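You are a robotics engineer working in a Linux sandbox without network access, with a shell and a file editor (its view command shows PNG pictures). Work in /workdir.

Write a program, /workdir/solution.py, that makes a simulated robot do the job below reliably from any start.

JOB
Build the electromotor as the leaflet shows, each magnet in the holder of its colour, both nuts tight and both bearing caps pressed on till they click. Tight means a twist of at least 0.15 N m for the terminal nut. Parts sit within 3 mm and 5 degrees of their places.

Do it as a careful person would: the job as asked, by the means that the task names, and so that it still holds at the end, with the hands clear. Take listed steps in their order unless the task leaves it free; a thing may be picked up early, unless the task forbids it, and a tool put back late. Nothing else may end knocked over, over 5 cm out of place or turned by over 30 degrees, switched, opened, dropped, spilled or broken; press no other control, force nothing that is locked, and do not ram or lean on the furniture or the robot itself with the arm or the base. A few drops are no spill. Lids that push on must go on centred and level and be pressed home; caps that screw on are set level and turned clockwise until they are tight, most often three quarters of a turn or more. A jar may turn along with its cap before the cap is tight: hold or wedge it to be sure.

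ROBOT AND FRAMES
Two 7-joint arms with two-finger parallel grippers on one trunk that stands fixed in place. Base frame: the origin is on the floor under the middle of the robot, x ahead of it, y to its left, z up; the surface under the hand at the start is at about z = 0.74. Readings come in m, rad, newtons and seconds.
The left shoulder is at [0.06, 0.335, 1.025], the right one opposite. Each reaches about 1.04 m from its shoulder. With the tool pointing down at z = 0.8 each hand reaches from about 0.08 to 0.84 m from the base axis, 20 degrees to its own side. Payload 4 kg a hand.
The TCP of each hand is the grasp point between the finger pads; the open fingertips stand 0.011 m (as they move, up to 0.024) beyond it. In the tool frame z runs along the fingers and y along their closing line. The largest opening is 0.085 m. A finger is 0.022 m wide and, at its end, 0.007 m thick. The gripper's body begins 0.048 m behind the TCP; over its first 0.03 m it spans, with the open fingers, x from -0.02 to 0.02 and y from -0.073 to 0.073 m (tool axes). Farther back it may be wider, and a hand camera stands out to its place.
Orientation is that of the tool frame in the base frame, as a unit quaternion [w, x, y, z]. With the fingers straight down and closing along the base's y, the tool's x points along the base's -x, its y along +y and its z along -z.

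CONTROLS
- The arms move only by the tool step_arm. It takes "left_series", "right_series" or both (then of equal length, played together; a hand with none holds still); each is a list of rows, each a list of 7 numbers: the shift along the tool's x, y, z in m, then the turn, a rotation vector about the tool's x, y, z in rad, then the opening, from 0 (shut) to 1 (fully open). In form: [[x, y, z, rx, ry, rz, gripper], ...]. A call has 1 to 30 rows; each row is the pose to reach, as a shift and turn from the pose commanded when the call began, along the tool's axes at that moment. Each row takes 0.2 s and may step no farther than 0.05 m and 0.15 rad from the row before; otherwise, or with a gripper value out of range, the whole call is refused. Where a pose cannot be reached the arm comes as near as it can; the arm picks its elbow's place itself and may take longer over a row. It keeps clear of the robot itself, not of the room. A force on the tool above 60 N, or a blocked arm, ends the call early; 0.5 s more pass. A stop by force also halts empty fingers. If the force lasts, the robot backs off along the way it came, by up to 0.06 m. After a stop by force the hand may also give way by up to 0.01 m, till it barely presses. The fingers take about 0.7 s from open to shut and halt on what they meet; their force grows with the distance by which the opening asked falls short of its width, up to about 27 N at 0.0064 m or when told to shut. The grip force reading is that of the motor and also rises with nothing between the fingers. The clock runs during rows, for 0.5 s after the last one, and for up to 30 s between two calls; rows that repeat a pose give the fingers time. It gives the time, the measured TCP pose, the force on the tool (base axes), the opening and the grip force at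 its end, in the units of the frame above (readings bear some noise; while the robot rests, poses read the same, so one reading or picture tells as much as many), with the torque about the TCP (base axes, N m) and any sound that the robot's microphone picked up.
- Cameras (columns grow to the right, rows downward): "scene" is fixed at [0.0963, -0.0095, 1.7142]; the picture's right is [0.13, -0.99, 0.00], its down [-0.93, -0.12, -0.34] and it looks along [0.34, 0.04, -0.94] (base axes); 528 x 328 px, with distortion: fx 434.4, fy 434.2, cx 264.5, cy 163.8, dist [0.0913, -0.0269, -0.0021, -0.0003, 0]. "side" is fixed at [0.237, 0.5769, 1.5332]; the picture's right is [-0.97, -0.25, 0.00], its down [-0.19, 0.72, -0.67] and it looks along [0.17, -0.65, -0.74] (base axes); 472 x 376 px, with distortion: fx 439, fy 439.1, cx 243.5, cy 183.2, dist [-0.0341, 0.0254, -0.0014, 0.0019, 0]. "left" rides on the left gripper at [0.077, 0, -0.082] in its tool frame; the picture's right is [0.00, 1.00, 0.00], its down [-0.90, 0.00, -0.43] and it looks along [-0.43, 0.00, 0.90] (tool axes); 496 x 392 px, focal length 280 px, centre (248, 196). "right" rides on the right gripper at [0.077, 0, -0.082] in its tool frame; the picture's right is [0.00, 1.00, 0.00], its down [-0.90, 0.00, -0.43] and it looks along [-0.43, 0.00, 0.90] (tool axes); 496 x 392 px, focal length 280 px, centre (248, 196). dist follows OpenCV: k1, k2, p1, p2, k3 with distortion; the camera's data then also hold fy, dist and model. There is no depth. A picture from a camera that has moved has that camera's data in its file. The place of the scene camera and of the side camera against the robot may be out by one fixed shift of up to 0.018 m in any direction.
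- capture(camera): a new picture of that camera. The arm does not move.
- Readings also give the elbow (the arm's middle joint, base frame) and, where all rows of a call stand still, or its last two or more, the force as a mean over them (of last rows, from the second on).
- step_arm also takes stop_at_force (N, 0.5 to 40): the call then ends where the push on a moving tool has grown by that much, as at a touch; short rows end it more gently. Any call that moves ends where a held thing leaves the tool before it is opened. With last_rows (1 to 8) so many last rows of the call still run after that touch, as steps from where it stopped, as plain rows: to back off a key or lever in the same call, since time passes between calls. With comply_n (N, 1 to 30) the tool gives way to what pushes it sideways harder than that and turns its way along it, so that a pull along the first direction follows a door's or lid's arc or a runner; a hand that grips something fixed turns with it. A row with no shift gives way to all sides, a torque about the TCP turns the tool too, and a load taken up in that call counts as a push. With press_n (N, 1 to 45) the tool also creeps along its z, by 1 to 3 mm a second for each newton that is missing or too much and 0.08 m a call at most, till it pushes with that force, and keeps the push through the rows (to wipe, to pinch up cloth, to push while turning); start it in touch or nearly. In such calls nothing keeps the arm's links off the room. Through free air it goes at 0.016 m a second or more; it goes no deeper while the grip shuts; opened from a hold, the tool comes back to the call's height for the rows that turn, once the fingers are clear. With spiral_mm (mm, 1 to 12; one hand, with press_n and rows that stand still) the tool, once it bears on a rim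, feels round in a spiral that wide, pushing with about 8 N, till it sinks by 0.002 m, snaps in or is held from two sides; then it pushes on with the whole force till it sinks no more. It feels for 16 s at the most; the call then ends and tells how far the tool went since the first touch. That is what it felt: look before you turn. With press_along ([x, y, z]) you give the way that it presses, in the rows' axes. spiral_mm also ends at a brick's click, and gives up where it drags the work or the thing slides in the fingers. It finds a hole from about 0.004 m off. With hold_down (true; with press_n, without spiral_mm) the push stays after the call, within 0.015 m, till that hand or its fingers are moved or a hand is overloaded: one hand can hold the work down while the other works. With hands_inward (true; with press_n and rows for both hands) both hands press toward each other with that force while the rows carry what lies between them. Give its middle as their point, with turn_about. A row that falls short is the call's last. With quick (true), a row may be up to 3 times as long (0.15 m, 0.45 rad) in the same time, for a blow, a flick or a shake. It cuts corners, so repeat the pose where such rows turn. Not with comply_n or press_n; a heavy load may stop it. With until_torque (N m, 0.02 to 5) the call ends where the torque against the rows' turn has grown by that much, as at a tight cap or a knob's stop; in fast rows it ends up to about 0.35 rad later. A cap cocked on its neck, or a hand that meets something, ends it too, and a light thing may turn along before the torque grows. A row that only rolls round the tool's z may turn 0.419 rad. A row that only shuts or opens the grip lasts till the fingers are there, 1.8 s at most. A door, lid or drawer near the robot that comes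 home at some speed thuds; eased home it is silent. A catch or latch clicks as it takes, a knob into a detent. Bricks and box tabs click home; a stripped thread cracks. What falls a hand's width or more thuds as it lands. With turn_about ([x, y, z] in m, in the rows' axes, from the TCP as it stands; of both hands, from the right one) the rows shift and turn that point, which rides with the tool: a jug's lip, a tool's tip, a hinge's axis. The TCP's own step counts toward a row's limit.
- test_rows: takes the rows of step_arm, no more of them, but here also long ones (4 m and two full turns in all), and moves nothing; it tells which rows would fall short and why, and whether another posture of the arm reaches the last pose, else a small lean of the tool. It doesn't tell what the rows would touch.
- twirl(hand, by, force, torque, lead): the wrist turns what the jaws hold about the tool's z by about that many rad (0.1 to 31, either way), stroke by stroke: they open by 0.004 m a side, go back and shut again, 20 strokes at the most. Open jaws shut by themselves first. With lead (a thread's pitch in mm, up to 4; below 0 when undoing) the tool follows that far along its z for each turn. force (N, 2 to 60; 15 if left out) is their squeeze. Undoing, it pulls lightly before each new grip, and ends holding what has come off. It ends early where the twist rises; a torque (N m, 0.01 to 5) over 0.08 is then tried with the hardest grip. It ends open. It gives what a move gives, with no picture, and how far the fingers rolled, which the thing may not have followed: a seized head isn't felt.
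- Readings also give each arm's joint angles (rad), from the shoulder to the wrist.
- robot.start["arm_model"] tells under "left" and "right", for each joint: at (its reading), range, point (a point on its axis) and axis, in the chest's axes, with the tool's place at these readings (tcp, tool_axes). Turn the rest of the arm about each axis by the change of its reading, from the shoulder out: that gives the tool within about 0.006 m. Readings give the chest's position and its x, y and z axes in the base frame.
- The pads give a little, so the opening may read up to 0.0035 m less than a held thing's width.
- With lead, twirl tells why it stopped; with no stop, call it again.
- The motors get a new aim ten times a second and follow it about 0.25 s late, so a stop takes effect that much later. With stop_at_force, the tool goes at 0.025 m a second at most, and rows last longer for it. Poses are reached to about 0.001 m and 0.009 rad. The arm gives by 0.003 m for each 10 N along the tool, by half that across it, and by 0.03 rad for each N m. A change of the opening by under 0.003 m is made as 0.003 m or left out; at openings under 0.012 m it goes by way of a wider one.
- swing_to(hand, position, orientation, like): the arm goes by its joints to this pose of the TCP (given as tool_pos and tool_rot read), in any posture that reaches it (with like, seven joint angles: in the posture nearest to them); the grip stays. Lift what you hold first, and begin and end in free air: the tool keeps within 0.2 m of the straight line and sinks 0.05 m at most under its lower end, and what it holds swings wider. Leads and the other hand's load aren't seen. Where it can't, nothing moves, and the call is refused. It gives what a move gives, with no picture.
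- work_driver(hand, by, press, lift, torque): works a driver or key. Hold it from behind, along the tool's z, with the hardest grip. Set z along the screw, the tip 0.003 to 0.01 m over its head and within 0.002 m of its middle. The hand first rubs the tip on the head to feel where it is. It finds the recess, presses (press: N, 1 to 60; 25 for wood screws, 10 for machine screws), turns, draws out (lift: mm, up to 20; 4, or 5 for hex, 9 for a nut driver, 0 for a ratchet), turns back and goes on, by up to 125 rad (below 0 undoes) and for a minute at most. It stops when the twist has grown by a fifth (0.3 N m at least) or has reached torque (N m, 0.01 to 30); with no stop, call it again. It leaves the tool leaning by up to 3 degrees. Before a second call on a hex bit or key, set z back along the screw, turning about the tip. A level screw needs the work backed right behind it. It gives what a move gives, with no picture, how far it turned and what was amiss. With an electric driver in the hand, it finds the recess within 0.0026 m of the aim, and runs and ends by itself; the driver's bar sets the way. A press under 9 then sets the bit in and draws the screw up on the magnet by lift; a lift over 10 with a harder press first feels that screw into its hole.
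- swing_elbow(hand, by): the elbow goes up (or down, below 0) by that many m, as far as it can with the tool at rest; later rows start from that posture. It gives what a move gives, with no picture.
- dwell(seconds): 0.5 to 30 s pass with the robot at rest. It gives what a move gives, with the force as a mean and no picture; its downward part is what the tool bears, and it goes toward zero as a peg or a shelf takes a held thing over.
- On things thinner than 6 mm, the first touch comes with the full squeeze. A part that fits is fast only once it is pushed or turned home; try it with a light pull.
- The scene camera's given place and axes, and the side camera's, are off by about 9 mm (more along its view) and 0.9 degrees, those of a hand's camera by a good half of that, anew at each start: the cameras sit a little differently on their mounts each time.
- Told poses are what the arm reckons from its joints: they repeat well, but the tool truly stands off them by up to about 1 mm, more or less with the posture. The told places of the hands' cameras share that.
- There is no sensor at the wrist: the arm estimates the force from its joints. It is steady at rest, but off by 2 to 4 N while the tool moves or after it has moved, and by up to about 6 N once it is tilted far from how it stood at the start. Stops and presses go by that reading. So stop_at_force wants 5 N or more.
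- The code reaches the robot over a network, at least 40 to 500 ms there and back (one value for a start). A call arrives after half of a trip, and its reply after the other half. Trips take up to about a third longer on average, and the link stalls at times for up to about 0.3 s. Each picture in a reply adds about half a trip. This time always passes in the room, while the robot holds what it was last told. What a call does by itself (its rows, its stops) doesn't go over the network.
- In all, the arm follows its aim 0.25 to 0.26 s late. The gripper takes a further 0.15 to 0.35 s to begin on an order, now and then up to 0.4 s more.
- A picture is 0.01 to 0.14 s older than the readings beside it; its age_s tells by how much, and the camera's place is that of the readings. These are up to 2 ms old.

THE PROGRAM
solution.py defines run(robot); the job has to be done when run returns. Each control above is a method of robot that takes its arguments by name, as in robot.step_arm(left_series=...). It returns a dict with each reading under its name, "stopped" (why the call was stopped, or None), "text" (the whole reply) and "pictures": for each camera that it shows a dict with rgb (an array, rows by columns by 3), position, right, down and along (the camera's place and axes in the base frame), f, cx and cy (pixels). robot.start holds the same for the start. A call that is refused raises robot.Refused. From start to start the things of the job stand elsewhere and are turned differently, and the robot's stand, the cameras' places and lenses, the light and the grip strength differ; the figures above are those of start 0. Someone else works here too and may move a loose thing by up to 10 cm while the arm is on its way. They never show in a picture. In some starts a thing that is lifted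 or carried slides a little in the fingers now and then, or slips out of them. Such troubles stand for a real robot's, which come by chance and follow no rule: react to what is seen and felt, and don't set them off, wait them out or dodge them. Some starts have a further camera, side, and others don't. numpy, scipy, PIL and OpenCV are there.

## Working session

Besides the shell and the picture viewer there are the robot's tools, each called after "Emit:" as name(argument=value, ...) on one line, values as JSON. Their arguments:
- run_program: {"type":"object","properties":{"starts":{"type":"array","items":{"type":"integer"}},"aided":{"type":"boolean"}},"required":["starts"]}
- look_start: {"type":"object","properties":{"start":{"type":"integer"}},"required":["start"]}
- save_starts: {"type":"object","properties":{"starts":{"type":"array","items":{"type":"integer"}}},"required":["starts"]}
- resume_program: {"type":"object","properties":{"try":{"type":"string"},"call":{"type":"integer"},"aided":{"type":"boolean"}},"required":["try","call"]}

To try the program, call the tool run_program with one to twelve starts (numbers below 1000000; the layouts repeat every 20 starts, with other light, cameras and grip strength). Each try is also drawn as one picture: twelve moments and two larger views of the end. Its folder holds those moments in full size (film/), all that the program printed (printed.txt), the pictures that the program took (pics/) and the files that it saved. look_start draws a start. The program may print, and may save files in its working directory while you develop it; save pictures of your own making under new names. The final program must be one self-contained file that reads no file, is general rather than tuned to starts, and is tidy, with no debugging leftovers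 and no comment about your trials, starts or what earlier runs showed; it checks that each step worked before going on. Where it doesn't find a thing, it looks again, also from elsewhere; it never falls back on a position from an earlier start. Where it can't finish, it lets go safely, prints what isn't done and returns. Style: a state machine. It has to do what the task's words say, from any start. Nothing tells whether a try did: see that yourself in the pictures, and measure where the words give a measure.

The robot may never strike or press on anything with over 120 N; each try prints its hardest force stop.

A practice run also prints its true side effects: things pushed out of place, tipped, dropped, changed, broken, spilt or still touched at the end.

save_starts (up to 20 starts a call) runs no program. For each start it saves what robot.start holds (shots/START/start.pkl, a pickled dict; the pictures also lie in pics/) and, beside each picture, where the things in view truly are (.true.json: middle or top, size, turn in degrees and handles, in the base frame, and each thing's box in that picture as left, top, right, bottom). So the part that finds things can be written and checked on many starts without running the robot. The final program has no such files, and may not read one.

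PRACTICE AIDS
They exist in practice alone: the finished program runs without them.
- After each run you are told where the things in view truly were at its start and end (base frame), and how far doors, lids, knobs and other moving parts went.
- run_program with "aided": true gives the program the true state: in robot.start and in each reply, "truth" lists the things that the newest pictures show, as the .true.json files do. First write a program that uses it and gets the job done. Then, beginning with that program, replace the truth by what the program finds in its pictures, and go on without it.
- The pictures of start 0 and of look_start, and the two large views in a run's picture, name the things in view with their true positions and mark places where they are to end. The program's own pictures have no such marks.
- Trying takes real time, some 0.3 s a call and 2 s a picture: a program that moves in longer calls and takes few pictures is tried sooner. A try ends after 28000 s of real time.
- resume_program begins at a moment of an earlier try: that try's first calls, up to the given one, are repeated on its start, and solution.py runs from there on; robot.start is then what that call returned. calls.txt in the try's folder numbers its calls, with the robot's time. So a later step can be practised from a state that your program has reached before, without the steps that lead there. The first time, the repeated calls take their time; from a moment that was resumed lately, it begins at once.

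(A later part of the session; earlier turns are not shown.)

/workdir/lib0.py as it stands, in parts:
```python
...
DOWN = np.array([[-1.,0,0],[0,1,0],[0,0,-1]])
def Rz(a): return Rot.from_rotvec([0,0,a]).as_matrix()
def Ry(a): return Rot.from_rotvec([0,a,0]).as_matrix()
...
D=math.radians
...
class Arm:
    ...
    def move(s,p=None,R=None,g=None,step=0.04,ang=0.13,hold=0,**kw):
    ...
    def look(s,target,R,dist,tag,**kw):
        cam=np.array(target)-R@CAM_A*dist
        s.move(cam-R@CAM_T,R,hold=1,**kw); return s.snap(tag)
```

Emit:
run_program(starts=[0], aided=true)

```text
start 0: the program ran to its end; ended at 40 s after 30 calls; force stops 0; side effects: none; picture: runs/002_start0/film.png
truly, at the start (base frame, m): bearing post middle [0.34, 0.27, 0.789], turned -90.0 degrees; bearing post middle [0.34, 0.205, 0.789], turned -90.0 degrees; wound armature middle [0.51, -0.173, 0.787], turned 0.0 degrees; red magnet block middle [0.49, 0.275, 0.785], turned -90.0 degrees; blue magnet block middle [0.49, 0.2, 0.785], turned -90.0 degrees; brush holder middle [0.394, -0.115, 0.79], turned -90.0 degrees; brush holder middle [0.394, -0.17, 0.79], turned -90.0 degrees; bearing cap middle [0.41, 0.27, 0.772], turned -90.0 degrees; bearing cap middle [0.41, 0.205, 0.772], turned -90.0 degrees; terminal nut middle [0.33, -0.23, 0.772], turned -90.0 degrees; terminal nut middle [0.395, -0.23, 0.772], turned -90.0 degrees; electromotor leaflet middle [0.727, -0.065, 0.873], turned -97.0 degrees; motor base middle [0.42, 0.035, 0.786], turned -90.0 degrees; electromotor board middle [0.425, 0.025, 0.765], turned -90.0 degrees
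truly, at the end (base frame, m): bearing post middle [0.34, 0.27, 0.789], turned -90.0 degrees; bearing post middle [0.34, 0.205, 0.789], turned -90.0 degrees; wound armature middle [0.51, -0.173, 0.787], turned 0.0 degrees; red magnet block middle [0.49, 0.275, 0.785], turned -90.0 degrees; blue magnet block middle [0.49, 0.2, 0.785], turned -90.0 degrees; brush holder middle [0.394, -0.115, 0.79], turned -90.0 degrees; brush holder middle [0.394, -0.17, 0.79], turned -90.0 degrees; bearing cap middle [0.41, 0.27, 0.772], turned -90.0 degrees; bearing cap middle [0.41, 0.205, 0.772], turned -90.0 degrees; terminal nut middle [0.33, -0.23, 0.772], turned -90.0 degrees; terminal nut middle [0.395, -0.23, 0.772], turned -90.0 degrees; motor base middle [0.42, 0.035, 0.786], turned -90.0 degrees; electromotor board middle [0.425, 0.025, 0.765], turned -90.0 degrees; electromotor leaflet middle [0.727, -0.065, 0.873], turned -97.0 degrees
dict_keys(['stopped', 'text', 't', 'left_tool_pos', 'left_tool_rot', 'left_force', 'left_moment', 'left_opening', 'left_grip_force', 'left_joint angles', 'left_elbow', 'right_tool_pos', 'right_tool_rot', 'right_force', 'right_moment', 'right_opening', 'right_grip_force', 'right_joint angles', 'right_elbow', 'chest position', 'chest axes', 'truth', 'pictures', 'arm_model'])
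t: 4.9
left_tool_pos: [0.3999, 0.36, 1.1001]
left_tool_rot: [0.0, -0.001, 1.0, 0.001]
left_force: [0.4, -1.2, -0.1]
left_moment: [0.13, 0.05, 0.12]
left_opening: 0.0853
left_grip_force: 0.2
left_joint angles: [-1.014, 0.176, -1.089, 1.59, 0.157, 1.47, 3.056]
left_elbow: [0.0889, 0.3929, 1.44]
right_tool_pos: [0.4498, -0.1003, 1.0293]
right_tool_rot: [0.342, 0.058, 0.938, -0.02]
right_force: [-1.6, -2.6, 1.7]
right_moment: [0.27, 0.03, 0.23]
right_opening: 0.0853
right_grip_force: 0.0
right_joint angles: [0.248, 0.213, -0.787, 2.005, 1.035, 0.939, 1.388]
right_elbow: [0.1429, -0.3159, 1.4372]
right joints allow a turn about the tool's z of: [4.538, -1.745]
chest position: [0.0002, -0.0001, 1.0248]
chest axes: [[1.0, 0.0, 0.0], [0.0, 1.0, 0.0], [0.0, 0.0, 1.0]] dict_keys(['stopped', 'text', 't', 'left_tool_pos', 'left_tool_rot', 'left_force', 'left_moment', 'left_opening', 'left_grip_force', 'left_joint angles', 'left_elbow', 'right_tool_pos', 'right_tool_rot', 'right_force', 'right_moment', 'right_opening', 'right_grip_force', 'right_joint angles', 'right_elbow', "right joints allow a turn about the tool's z of", 'chest position', 'chest axes', 'truth', 'pictures']) dict_keys([])
```

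```bash
cd /workdir; ls -R runs/002_start0 | head -60; cat > mont.py <<'E'
import sys,pickle,cv2,numpy as np
log=pickle.load(open(sys.argv[1]+'/log.pkl','rb'))
idx=[int(a) for a in sys.argv[2].split(',')] if sys.argv[2]!='all' else range(len(log))
sc=float(sys.argv[3]); nc=int(sys.argv[4]); rot=len(sys.argv)>5
ims=[]
for i in idx:
    im=log[i][1]['rgb'][...,::-1]
    if rot: im=im[::-1,::-1]
    im=cv2.resize(im,(int(496*sc),int(392*sc)),interpolation=cv2.INTER_CUBIC)
    cv2.putText(im,f'{i} {log[i][0]}',(5,18),0,0.6,(255,0,255),2); ims.append(im)
while len(ims)%nc: ims.append(ims[0]*0)
cv2.imwrite('v/a.png',np.vstack([np.hstack(ims[i:i+nc]) for i in range(0,len(ims),nc)]))
E
python3 mont.py runs/002_start0 0 3 1 r; cp v/a.png v/b.png;  python3 mont.py runs/002_start0 1,2,3,4,8,7,6,5,9,10,11,12 1 4 r
```

```text
runs/002_start0:
calls.txt
film
film.png
log.pkl
pics
printed.txt
solution.py

runs/002_start0/film:
00_0s.png
01_7s.png
02_7s.png
03_12s.png
04_18s.png
05_18s.png
06_24s.png
07_24s.png
08_30s.png
09_35s.png
10_35s.png
11_40s.png

runs/002_start0/pics:
000_left.json
000_left.png
000_right.json
000_right.png
000_scene.json
000_scene.png
000_side.json
000_side.png
005_right.json
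005_right.png
007_right.json
007_right.png
010_right.json
010_right.png
012_right.json
012_right.png
014_right.json
014_right.png
017_right.json
017_right.png
019_right.json
019_right.png
021_right.json
021_right.png
024_right.json
024_right.png
026_right.json
026_right.png
029_right.json
029_right.png
031_right.json
031_right.png
033_right.json
033_right.png
```

View /workdir/v/b.png

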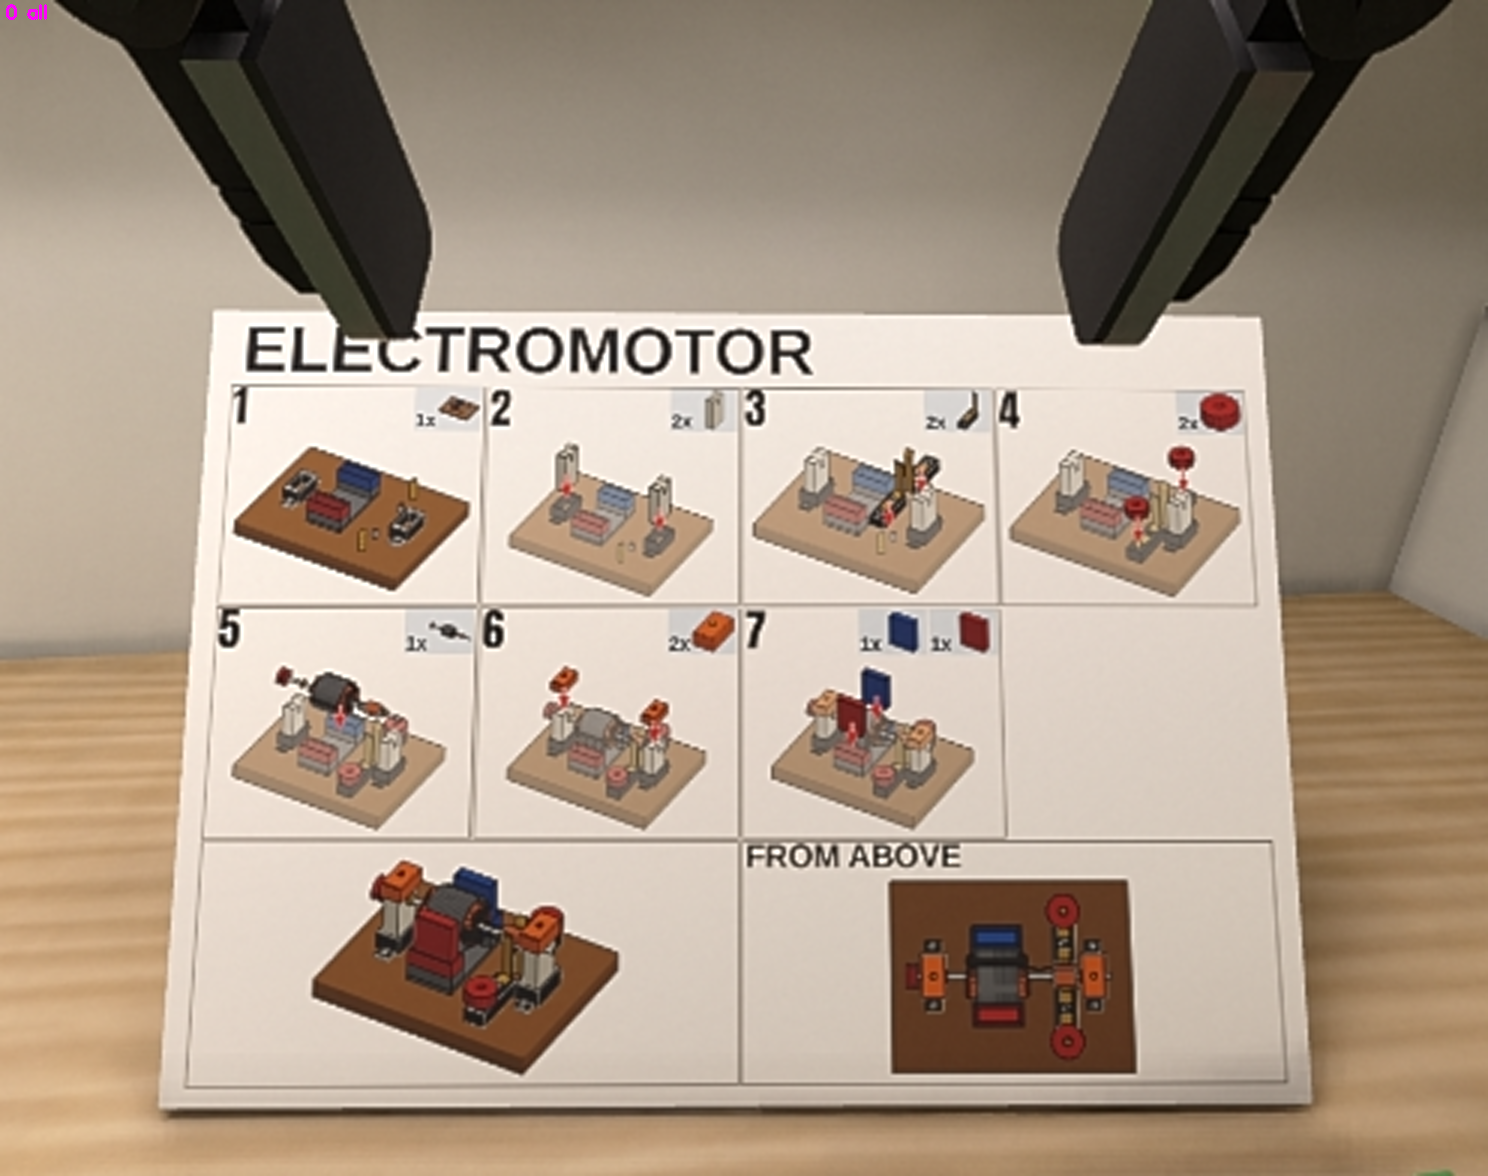

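View /workdir/v/a.png

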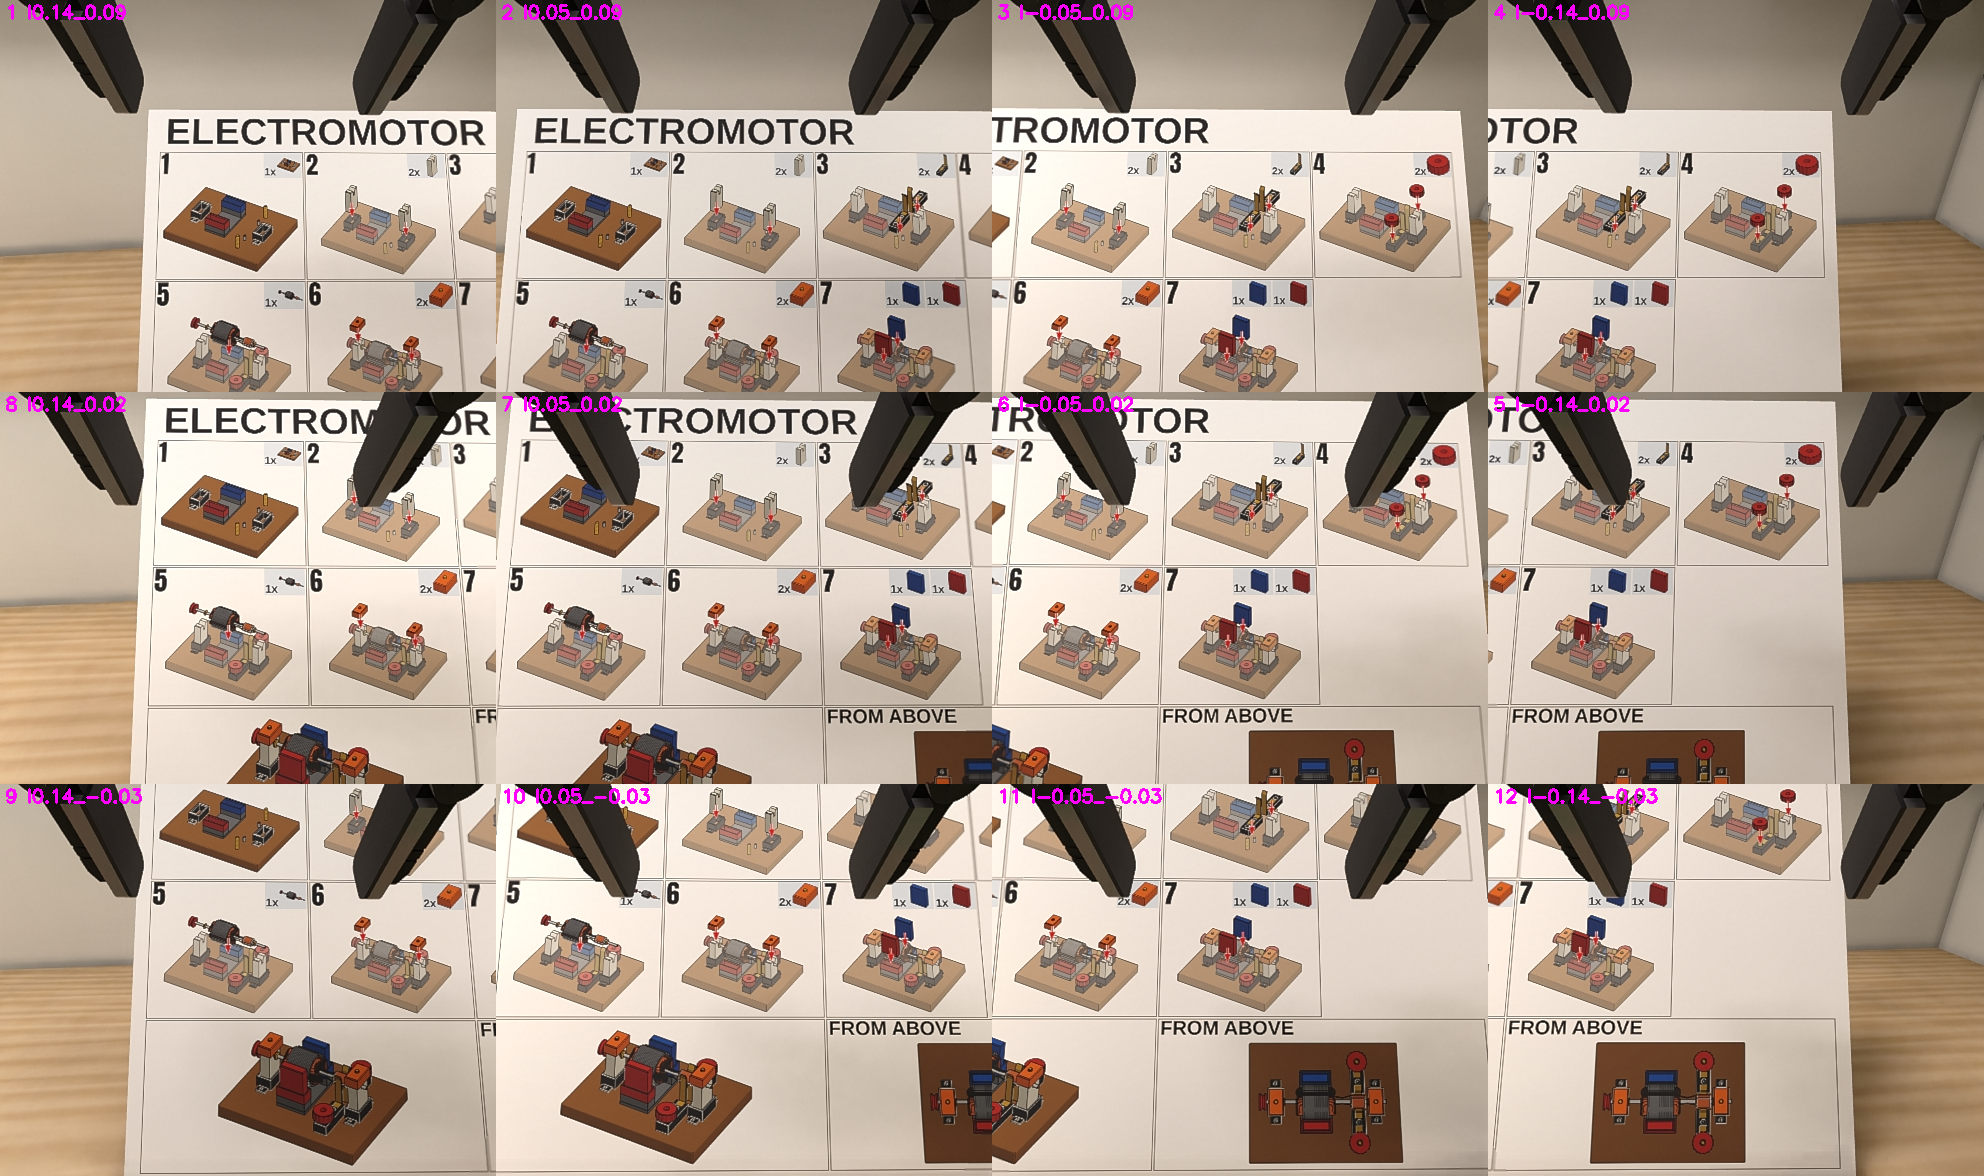

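```bash
cd /workdir; python3 -c "
import pickle,cv2,numpy as np
log=pickle.load(open('runs/002_start0/log.pkl','rb'))
def cr(i,x0,y0,w=170,h=135):
    im=log[i][1]['rgb'][::-1,::-1,::-1][y0:y0+h,x0:x0+w]
    return cv2.resize(im,(850,675),interpolation=cv2.INTER_LANCZOS4)
M=np.vstack([np.hstack([cr(1,150,150),cr(3,170,150)]),np.hstack([cr(9,228,245),cr(12,95,250)])])
cv2.imwrite('v/a.png',M)
"
cat > e2.py <<'E'
def run(robot):
    L=Arm(robot,'left'); Rr=Arm(robot,'right')
    def orbit(A,t,tag,views,dist=0.16):
        for yaw,tilt in views:
            R=Rz(D(yaw))@Ry(D(-tilt))@DOWN
            A.move(A.p+[0,0,0.04])
            A.look(t,R,dist,f'{tag}_{yaw}_{tilt}')
    Rr.move([0.45,-0.3,1.0])
    orbit(L,[0.42,0.035,0.79],'base',[(0,-25),(0,0),(-45,10),(-90,0),(-90,20)],0.17)
    orbit(L,[0.34,0.24,0.79],'post',[(-90,10),(-45,10),(0,-25),(0,10)])
    orbit(L,[0.41,0.24,0.775],'cap',[(0,-25),(0,10),(-90,10)])
    orbit(L,[0.49,0.24,0.785],'mag',[(-90,10),(0,10),(0,-25)])
    L.move([0.40,0.36,1.05],DOWN)
    orbit(Rr,[0.42,0.035,0.79],'base',[(0,0),(45,10),(90,0),(90,20)],0.17)
    orbit(Rr,[0.394,-0.145,0.785],'brush',[(90,15),(45,10),(0,-25),(0,10)])
    orbit(Rr,[0.36,-0.23,0.775],'nut',[(0,-25),(0,15)],0.15)
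    orbit(Rr,[0.51,-0.173,0.79],'arm',[(0,-25),(0,15),(70,10)])
    Rr.move([0.45,-0.2,1.03],DOWN)
E
cat lib0.py e2.py > solution.py
```

```text
(no output)
```

View /workdir/v/a.png

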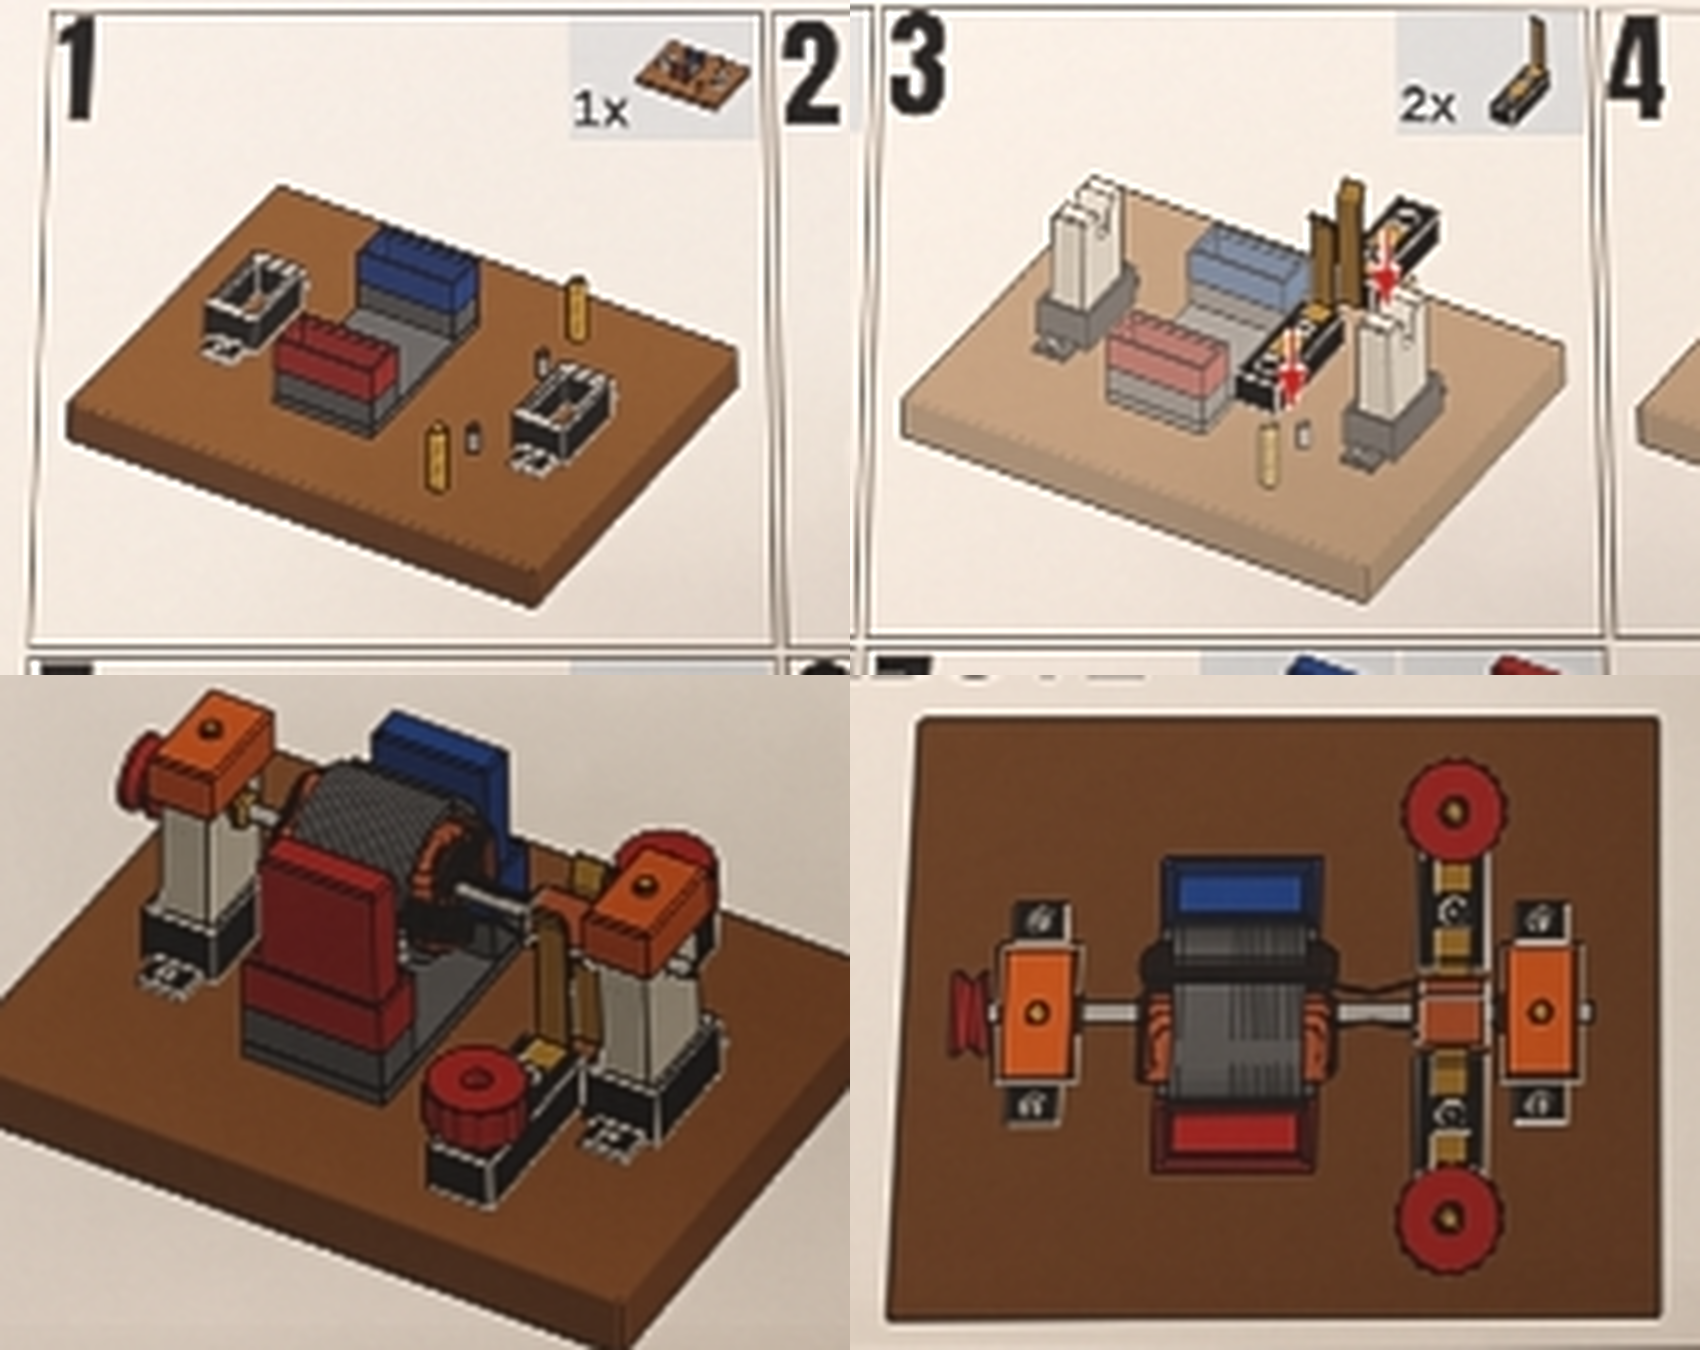

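Emit:
run_program(starts=[0])

```text
start 0: the program ran to its end; ended at 128 s after 87 calls; force stops 0; side effects: none; picture: runs/003_start0/film.png
truly, at the start (base frame, m): bearing post middle [0.34, 0.27, 0.789], turned -90.0 degrees; bearing post middle [0.34, 0.205, 0.789], turned -90.0 degrees; wound armature middle [0.51, -0.173, 0.787], turned 0.0 degrees; red magnet block middle [0.49, 0.275, 0.785], turned -90.0 degrees; blue magnet block middle [0.49, 0.2, 0.785], turned -90.0 degrees; brush holder middle [0.394, -0.115, 0.79], turned -90.0 degrees; brush holder middle [0.394, -0.17, 0.79], turned -90.0 degrees; bearing cap middle [0.41, 0.27, 0.772], turned -90.0 degrees; bearing cap middle [0.41, 0.205, 0.772], turned -90.0 degrees; terminal nut middle [0.33, -0.23, 0.772], turned -90.0 degrees; terminal nut middle [0.395, -0.23, 0.772], turned -90.0 degrees; electromotor leaflet middle [0.727, -0.065, 0.873], turned -97.0 degrees; motor base middle [0.42, 0.035, 0.786], turned -90.0 degrees; electromotor board middle [0.425, 0.025, 0.765], turned -90.0 degrees
truly, at the end (base frame, m): bearing post middle [0.34, 0.27, 0.789], turned -90.0 degrees; bearing post middle [0.34, 0.205, 0.789], turned -90.0 degrees; wound armature middle [0.51, -0.173, 0.787], turned 0.0 degrees; red magnet block middle [0.49, 0.275, 0.785], turned -90.0 degrees; blue magnet block middle [0.49, 0.2, 0.785], turned -90.0 degrees; brush holder middle [0.394, -0.115, 0.79], turned -90.0 degrees; brush holder middle [0.394, -0.17, 0.79], turned -90.0 degrees; bearing cap middle [0.41, 0.27, 0.772], turned -90.0 degrees; bearing cap middle [0.41, 0.205, 0.772], turned -90.0 degrees; terminal nut middle [0.33, -0.23, 0.772], turned -90.0 degrees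; terminal nut middle [0.395, -0.23, 0.772], turned -90.0 degrees; motor base middle [0.42, 0.035, 0.786], turned -90.0 degrees; electromotor board middle [0.425, 0.025, 0.765], turned -90.0 degrees; electromotor leaflet middle [0.727, -0.065, 0.873], turned -97.0 degrees
```

```bash
cd /workdir; python3 mont.py runs/003_start0 0,1,2,3,4,18 1.4 3 r; cp v/a.png v/b.png; cat > crop.py <<'E'
import sys,pickle,cv2,numpy as np
log=pickle.load(open(sys.argv[1]+'/log.pkl','rb'))
idx=[int(a) for a in sys.argv[2].split(',')]
w,h=int(sys.argv[3]),int(sys.argv[4]); sc=float(sys.argv[5]); nc=int(sys.argv[6])
cx,cy=(int(sys.argv[7]),int(sys.argv[8])) if len(sys.argv)>7 else (248,196)
ims=[]
for i in idx:
    im=log[i][1]['rgb'][cy-h//2:cy+h//2,cx-w//2:cx+w//2][::-1,::-1,::-1]
    im=cv2.resize(im,None,fx=sc,fy=sc,interpolation=cv2.INTER_CUBIC)
    cv2.putText(im,f'{i} {log[i][0]}',(5,18),0,0.6,(255,0,255),2); ims.append(im)
while len(ims)%nc: ims.append(ims[0]*0)
cv2.imwrite('v/a.png',np.vstack([np.hstack(ims[i:i+nc]) for i in range(0,len(ims),nc)]))
E
python3 crop.py runs/003_start0 5,6,7,8,9,10,11,12,13 200 130 3 3
```

```text
(no output)
```

View /workdir/v/b.png

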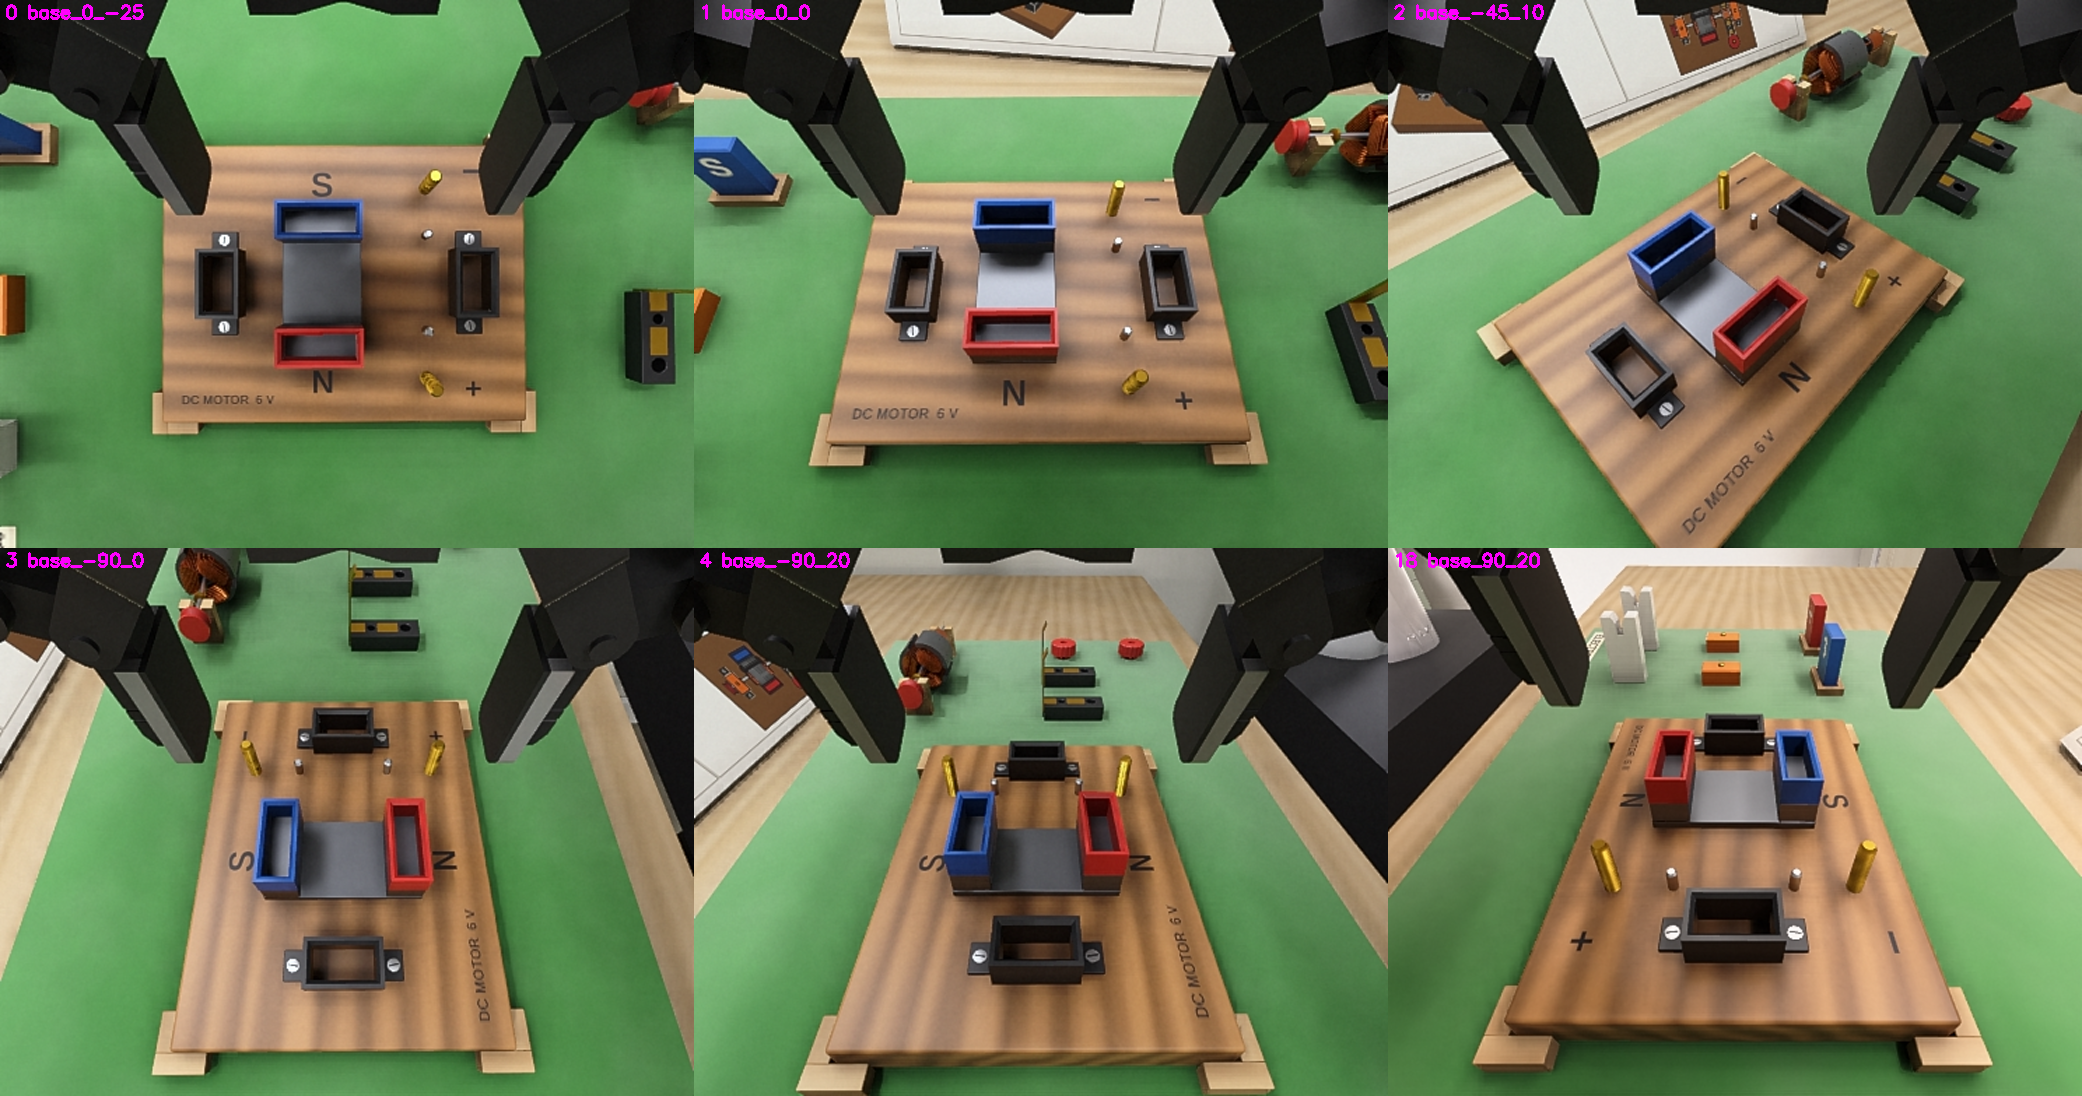

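View /workdir/v/a.png

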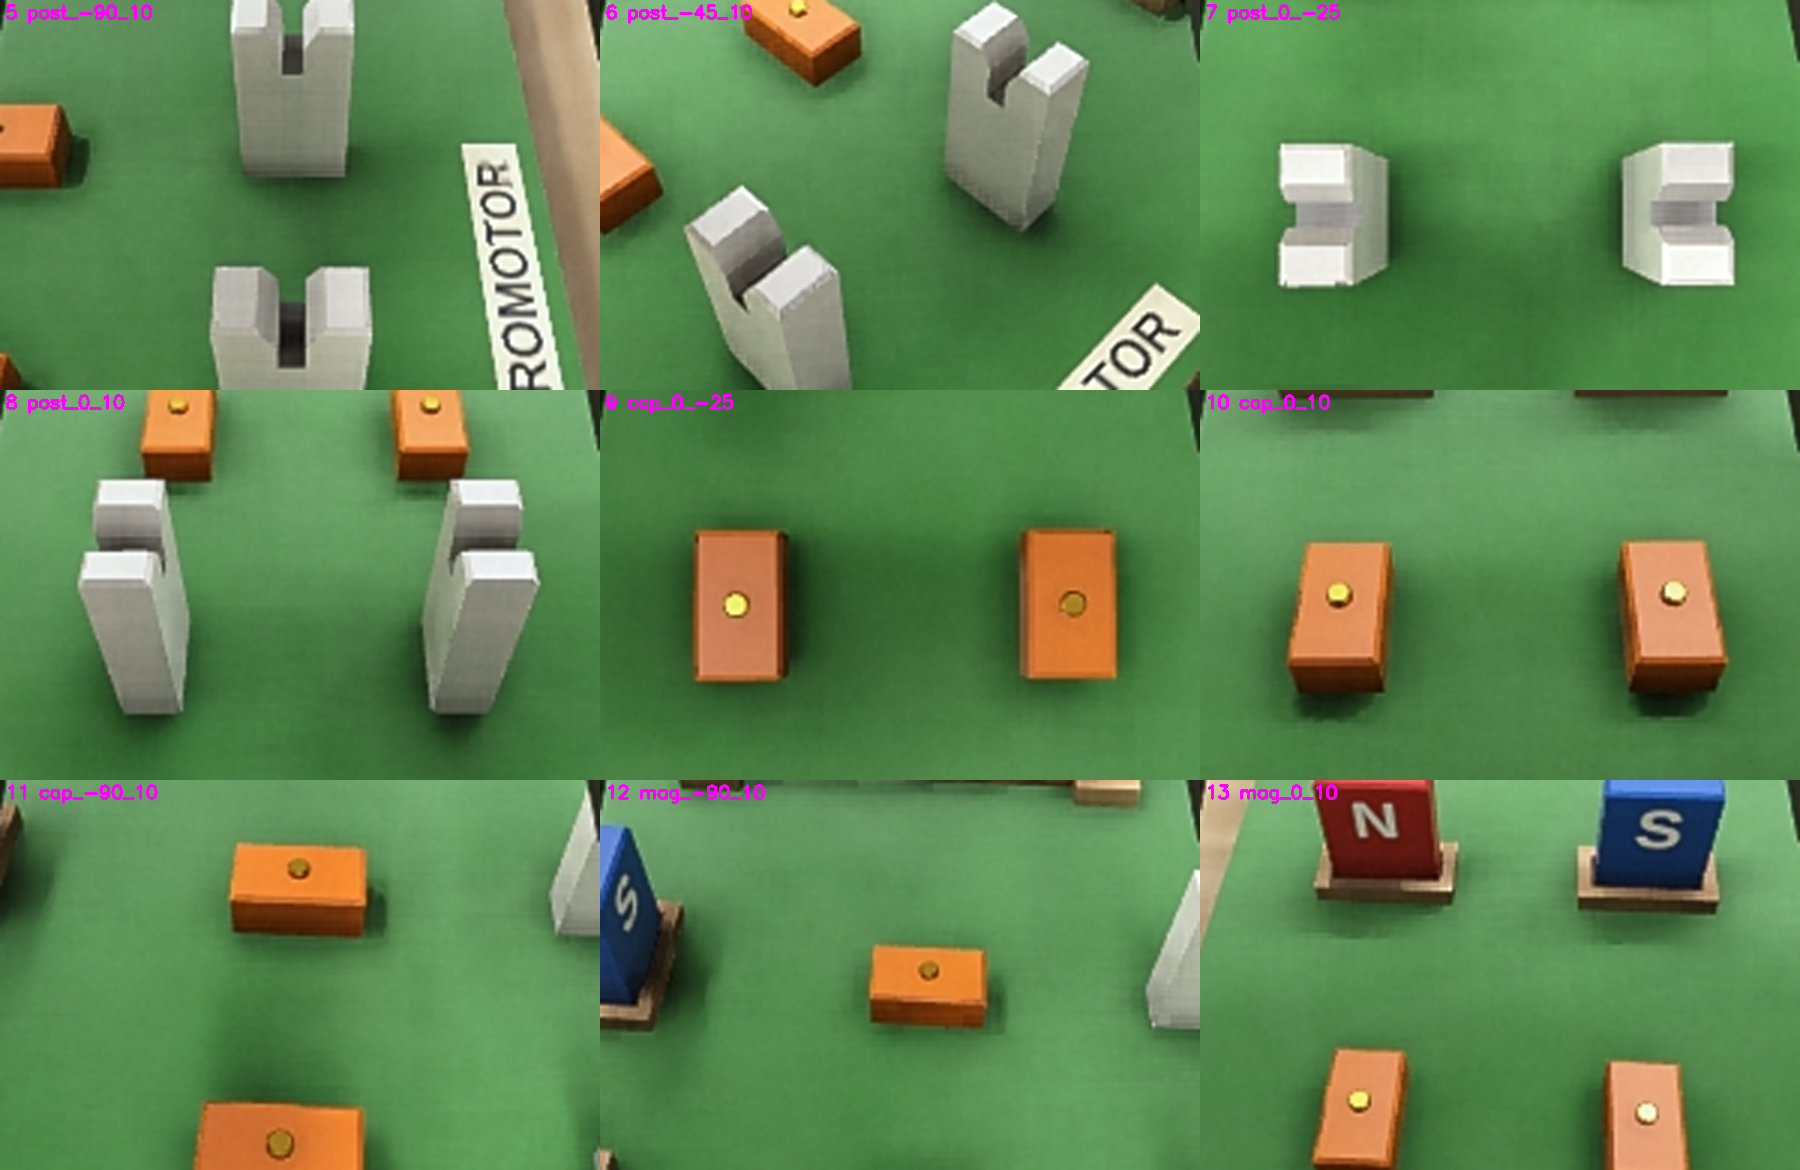

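```bash
cd /workdir; python3 -c "
import pickle,numpy as np
np.set_printoptions(precision=4,suppress=True)
log=pickle.load(open('runs/003_start0/log.pkl','rb'))
for i,(t,c,p,R,o) in enumerate(log): print(i,t,p,c['position']+c['along']*0.16, R.T@(c['position']-p), R.T@c['along'],c['f'])
"; sed -n 25,45p runs/003_start0/calls.txt | cut -c1-300; python3 crop.py runs/003_start0 19,20,21,22,23,24,25,26,27 240 160 2.8 3
```

```text
0 base_0_-25 [0.4526 0.0352 0.8531] [0.4188 0.0341 0.7987] [ 0.0765 -0.0011 -0.0808] [-0.4312 -0.0006  0.9023] 279.8
1 base_0_0 [0.4236 0.0346 0.862 ] [0.4147 0.0339 0.7986] [ 0.0776 -0.0009 -0.0812] [-0.4291 -0.0004  0.9033] 279.8
2 base_-45_10 [0.4139 0.0413 0.8611] [0.4148 0.0382 0.7975] [ 0.077  -0.0014 -0.0814] [-0.4297 -0.0014  0.903 ] 279.8
3 base_-90_0 [0.4196 0.031  0.861 ] [0.4184 0.0386 0.7981] [ 0.0761 -0.0012 -0.0816] [-0.4295 -0.0001  0.9031] 279.8
4 base_-90_20 [0.4197 0.0563 0.8584] [0.4182 0.0414 0.7963] [ 0.076  -0.0012 -0.0809] [-0.4304 -0.      0.9026] 279.8
5 post_-90_10 [0.3395 0.2434 0.8531] [0.3385 0.2389 0.7896] [ 0.0756 -0.0011 -0.0812] [-0.4288 -0.0002  0.9034] 279.8
6 post_-45_10 [0.3377 0.2424 0.8536] [0.3389 0.2393 0.79  ] [ 0.0768 -0.0013 -0.0812] [-0.4304 -0.0007  0.9026] 279.8
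7 post_0_-25 [0.3736 0.24   0.8433] [0.3386 0.2394 0.7896] [ 0.0779 -0.0006 -0.0808] [-0.4321 -0.0001  0.9018] 279.8
8 post_0_10 [0.3365 0.2405 0.8533] [0.3387 0.2393 0.7894] [ 0.0777 -0.001  -0.0813] [-0.4292 -0.0002  0.9033] 279.8
9 cap_0_-25 [0.4434 0.2398 0.8282] [0.4087 0.2391 0.7746] [ 0.0779 -0.0008 -0.0811] [-0.4318  0.0012  0.9019] 279.8
10 cap_0_10 [0.4069 0.2401 0.8387] [0.4085 0.2394 0.7748] [ 0.078  -0.0008 -0.0813] [-0.4294 -0.0005  0.9031] 279.8
11 cap_-90_10 [0.409  0.2418 0.8396] [0.408  0.2384 0.7763] [ 0.0763 -0.001  -0.0816] [-0.4291 -0.0008  0.9032] 279.8
12 mag_-90_10 [0.4161 0.2416 0.8763] [0.4153 0.2384 0.8133] [ 0.0766 -0.0011 -0.0818] [-0.4306  0.0018  0.9025] 279.8
13 mag_0_10 [0.4137 0.2391 0.8768] [0.4159 0.2386 0.8126] [ 0.078  -0.0007 -0.0808] [-0.4308 -0.0023  0.9025] 279.8
14 mag_0_-25 [0.4502 0.2409 0.8667] [0.4151 0.2382 0.8131] [ 0.0782 -0.0006 -0.0809] [-0.4311 -0.0001  0.9023] 279.8
15 base_0_0 [0.4237 0.035  0.8612] [0.416  0.035  0.7986] [ 0.0766  0.     -0.0818] [-0.4305  0.0001  0.9026] 279.8
16 base_45_10 [0.4141 0.0288 0.8616] [0.4161 0.0314 0.7986] [ 0.0764  0.0005 -0.0819] [-0.4297 -0.0019  0.903 ] 279.8
17 base_90_0 [0.4197 0.0385 0.8615] [0.4197 0.0306 0.799 ] [ 0.0764 -0.0001 -0.0821] [-0.4288 -0.0002  0.9035] 279.8
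18 base_90_20 [0.4203 0.0139 0.8588] [0.4203 0.028  0.7973] [ 0.0765  0.     -0.0818] [-0.4298 -0.0006  0.9029] 279.8
19 brush_90_15 [ 0.3942 -0.1537  0.847 ] [ 0.3946 -0.1443  0.7844] [ 0.0757 -0.0002 -0.0816] [-0.4287  0.0005  0.9034] 279.8
20 brush_45_10 [ 0.3915 -0.1472  0.8478] [ 0.3938 -0.145   0.7848] [ 0.0767 -0.0004 -0.0818] [-0.4303  0.0023  0.9027] 279.8
21 brush_0_-25 [ 0.4274 -0.1454  0.8382] [ 0.3936 -0.1453  0.7849] [ 0.077   0.0001 -0.0818] [-0.4311  0.0012  0.9024] 279.8
22 brush_0_10 [ 0.3905 -0.145   0.8479] [ 0.3937 -0.145   0.785 ] [ 0.0763  0.0003 -0.082 ] [-0.4289  0.0004  0.9034] 279.8
23 nut_0_-25 [ 0.3933 -0.2301  0.8181] [ 0.3595 -0.2297  0.7649] [ 0.0766  0.0002 -0.0821] [-0.4275  0.0019  0.904 ] 279.8
24 nut_0_15 [ 0.3587 -0.2307  0.8297] [ 0.3672 -0.2303  0.7673] [ 0.0765  0.0006 -0.0821] [-0.4291 -0.001   0.9033] 279.8
25 arm_0_-25 [ 0.5435 -0.1736  0.8426] [ 0.5096 -0.1738  0.7893] [ 0.0772 -0.0001 -0.0817] [-0.4317  0.0006  0.9021] 279.8
26 arm_0_15 [ 0.5015 -0.1732  0.853 ] [ 0.5103 -0.1727  0.7904] [ 0.0765  0.0007 -0.0818] [-0.4295 -0.0002  0.9031] 279.8
27 arm_70_10 [ 0.5086 -0.176   0.8531] [ 0.5098 -0.173   0.7905] [ 0.0763  0.0001 -0.0822] [-0.4296 -0.0007  0.9031] 279.8
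25 35.3 s capture
26 36.8 s step_arm
27 38.9 s step_arm
28 39.3 s capture
29 40.8 s step_arm
30 42.9 s step_arm
31 43.3 s capture
32 44.8 s step_arm
33 46.9 s step_arm
34 47.3 s capture
35 48.7 s step_arm
36 52.9 s step_arm
37 53.3 s capture
38 54.8 s step_arm
39 55.8 s step_arm
40 56.2 s capture
41 57.7 s step_arm
42 61.4 s step_arm
43 61.8 s capture
44 63.3 s step_arm
45 65.4 s step_arm
```

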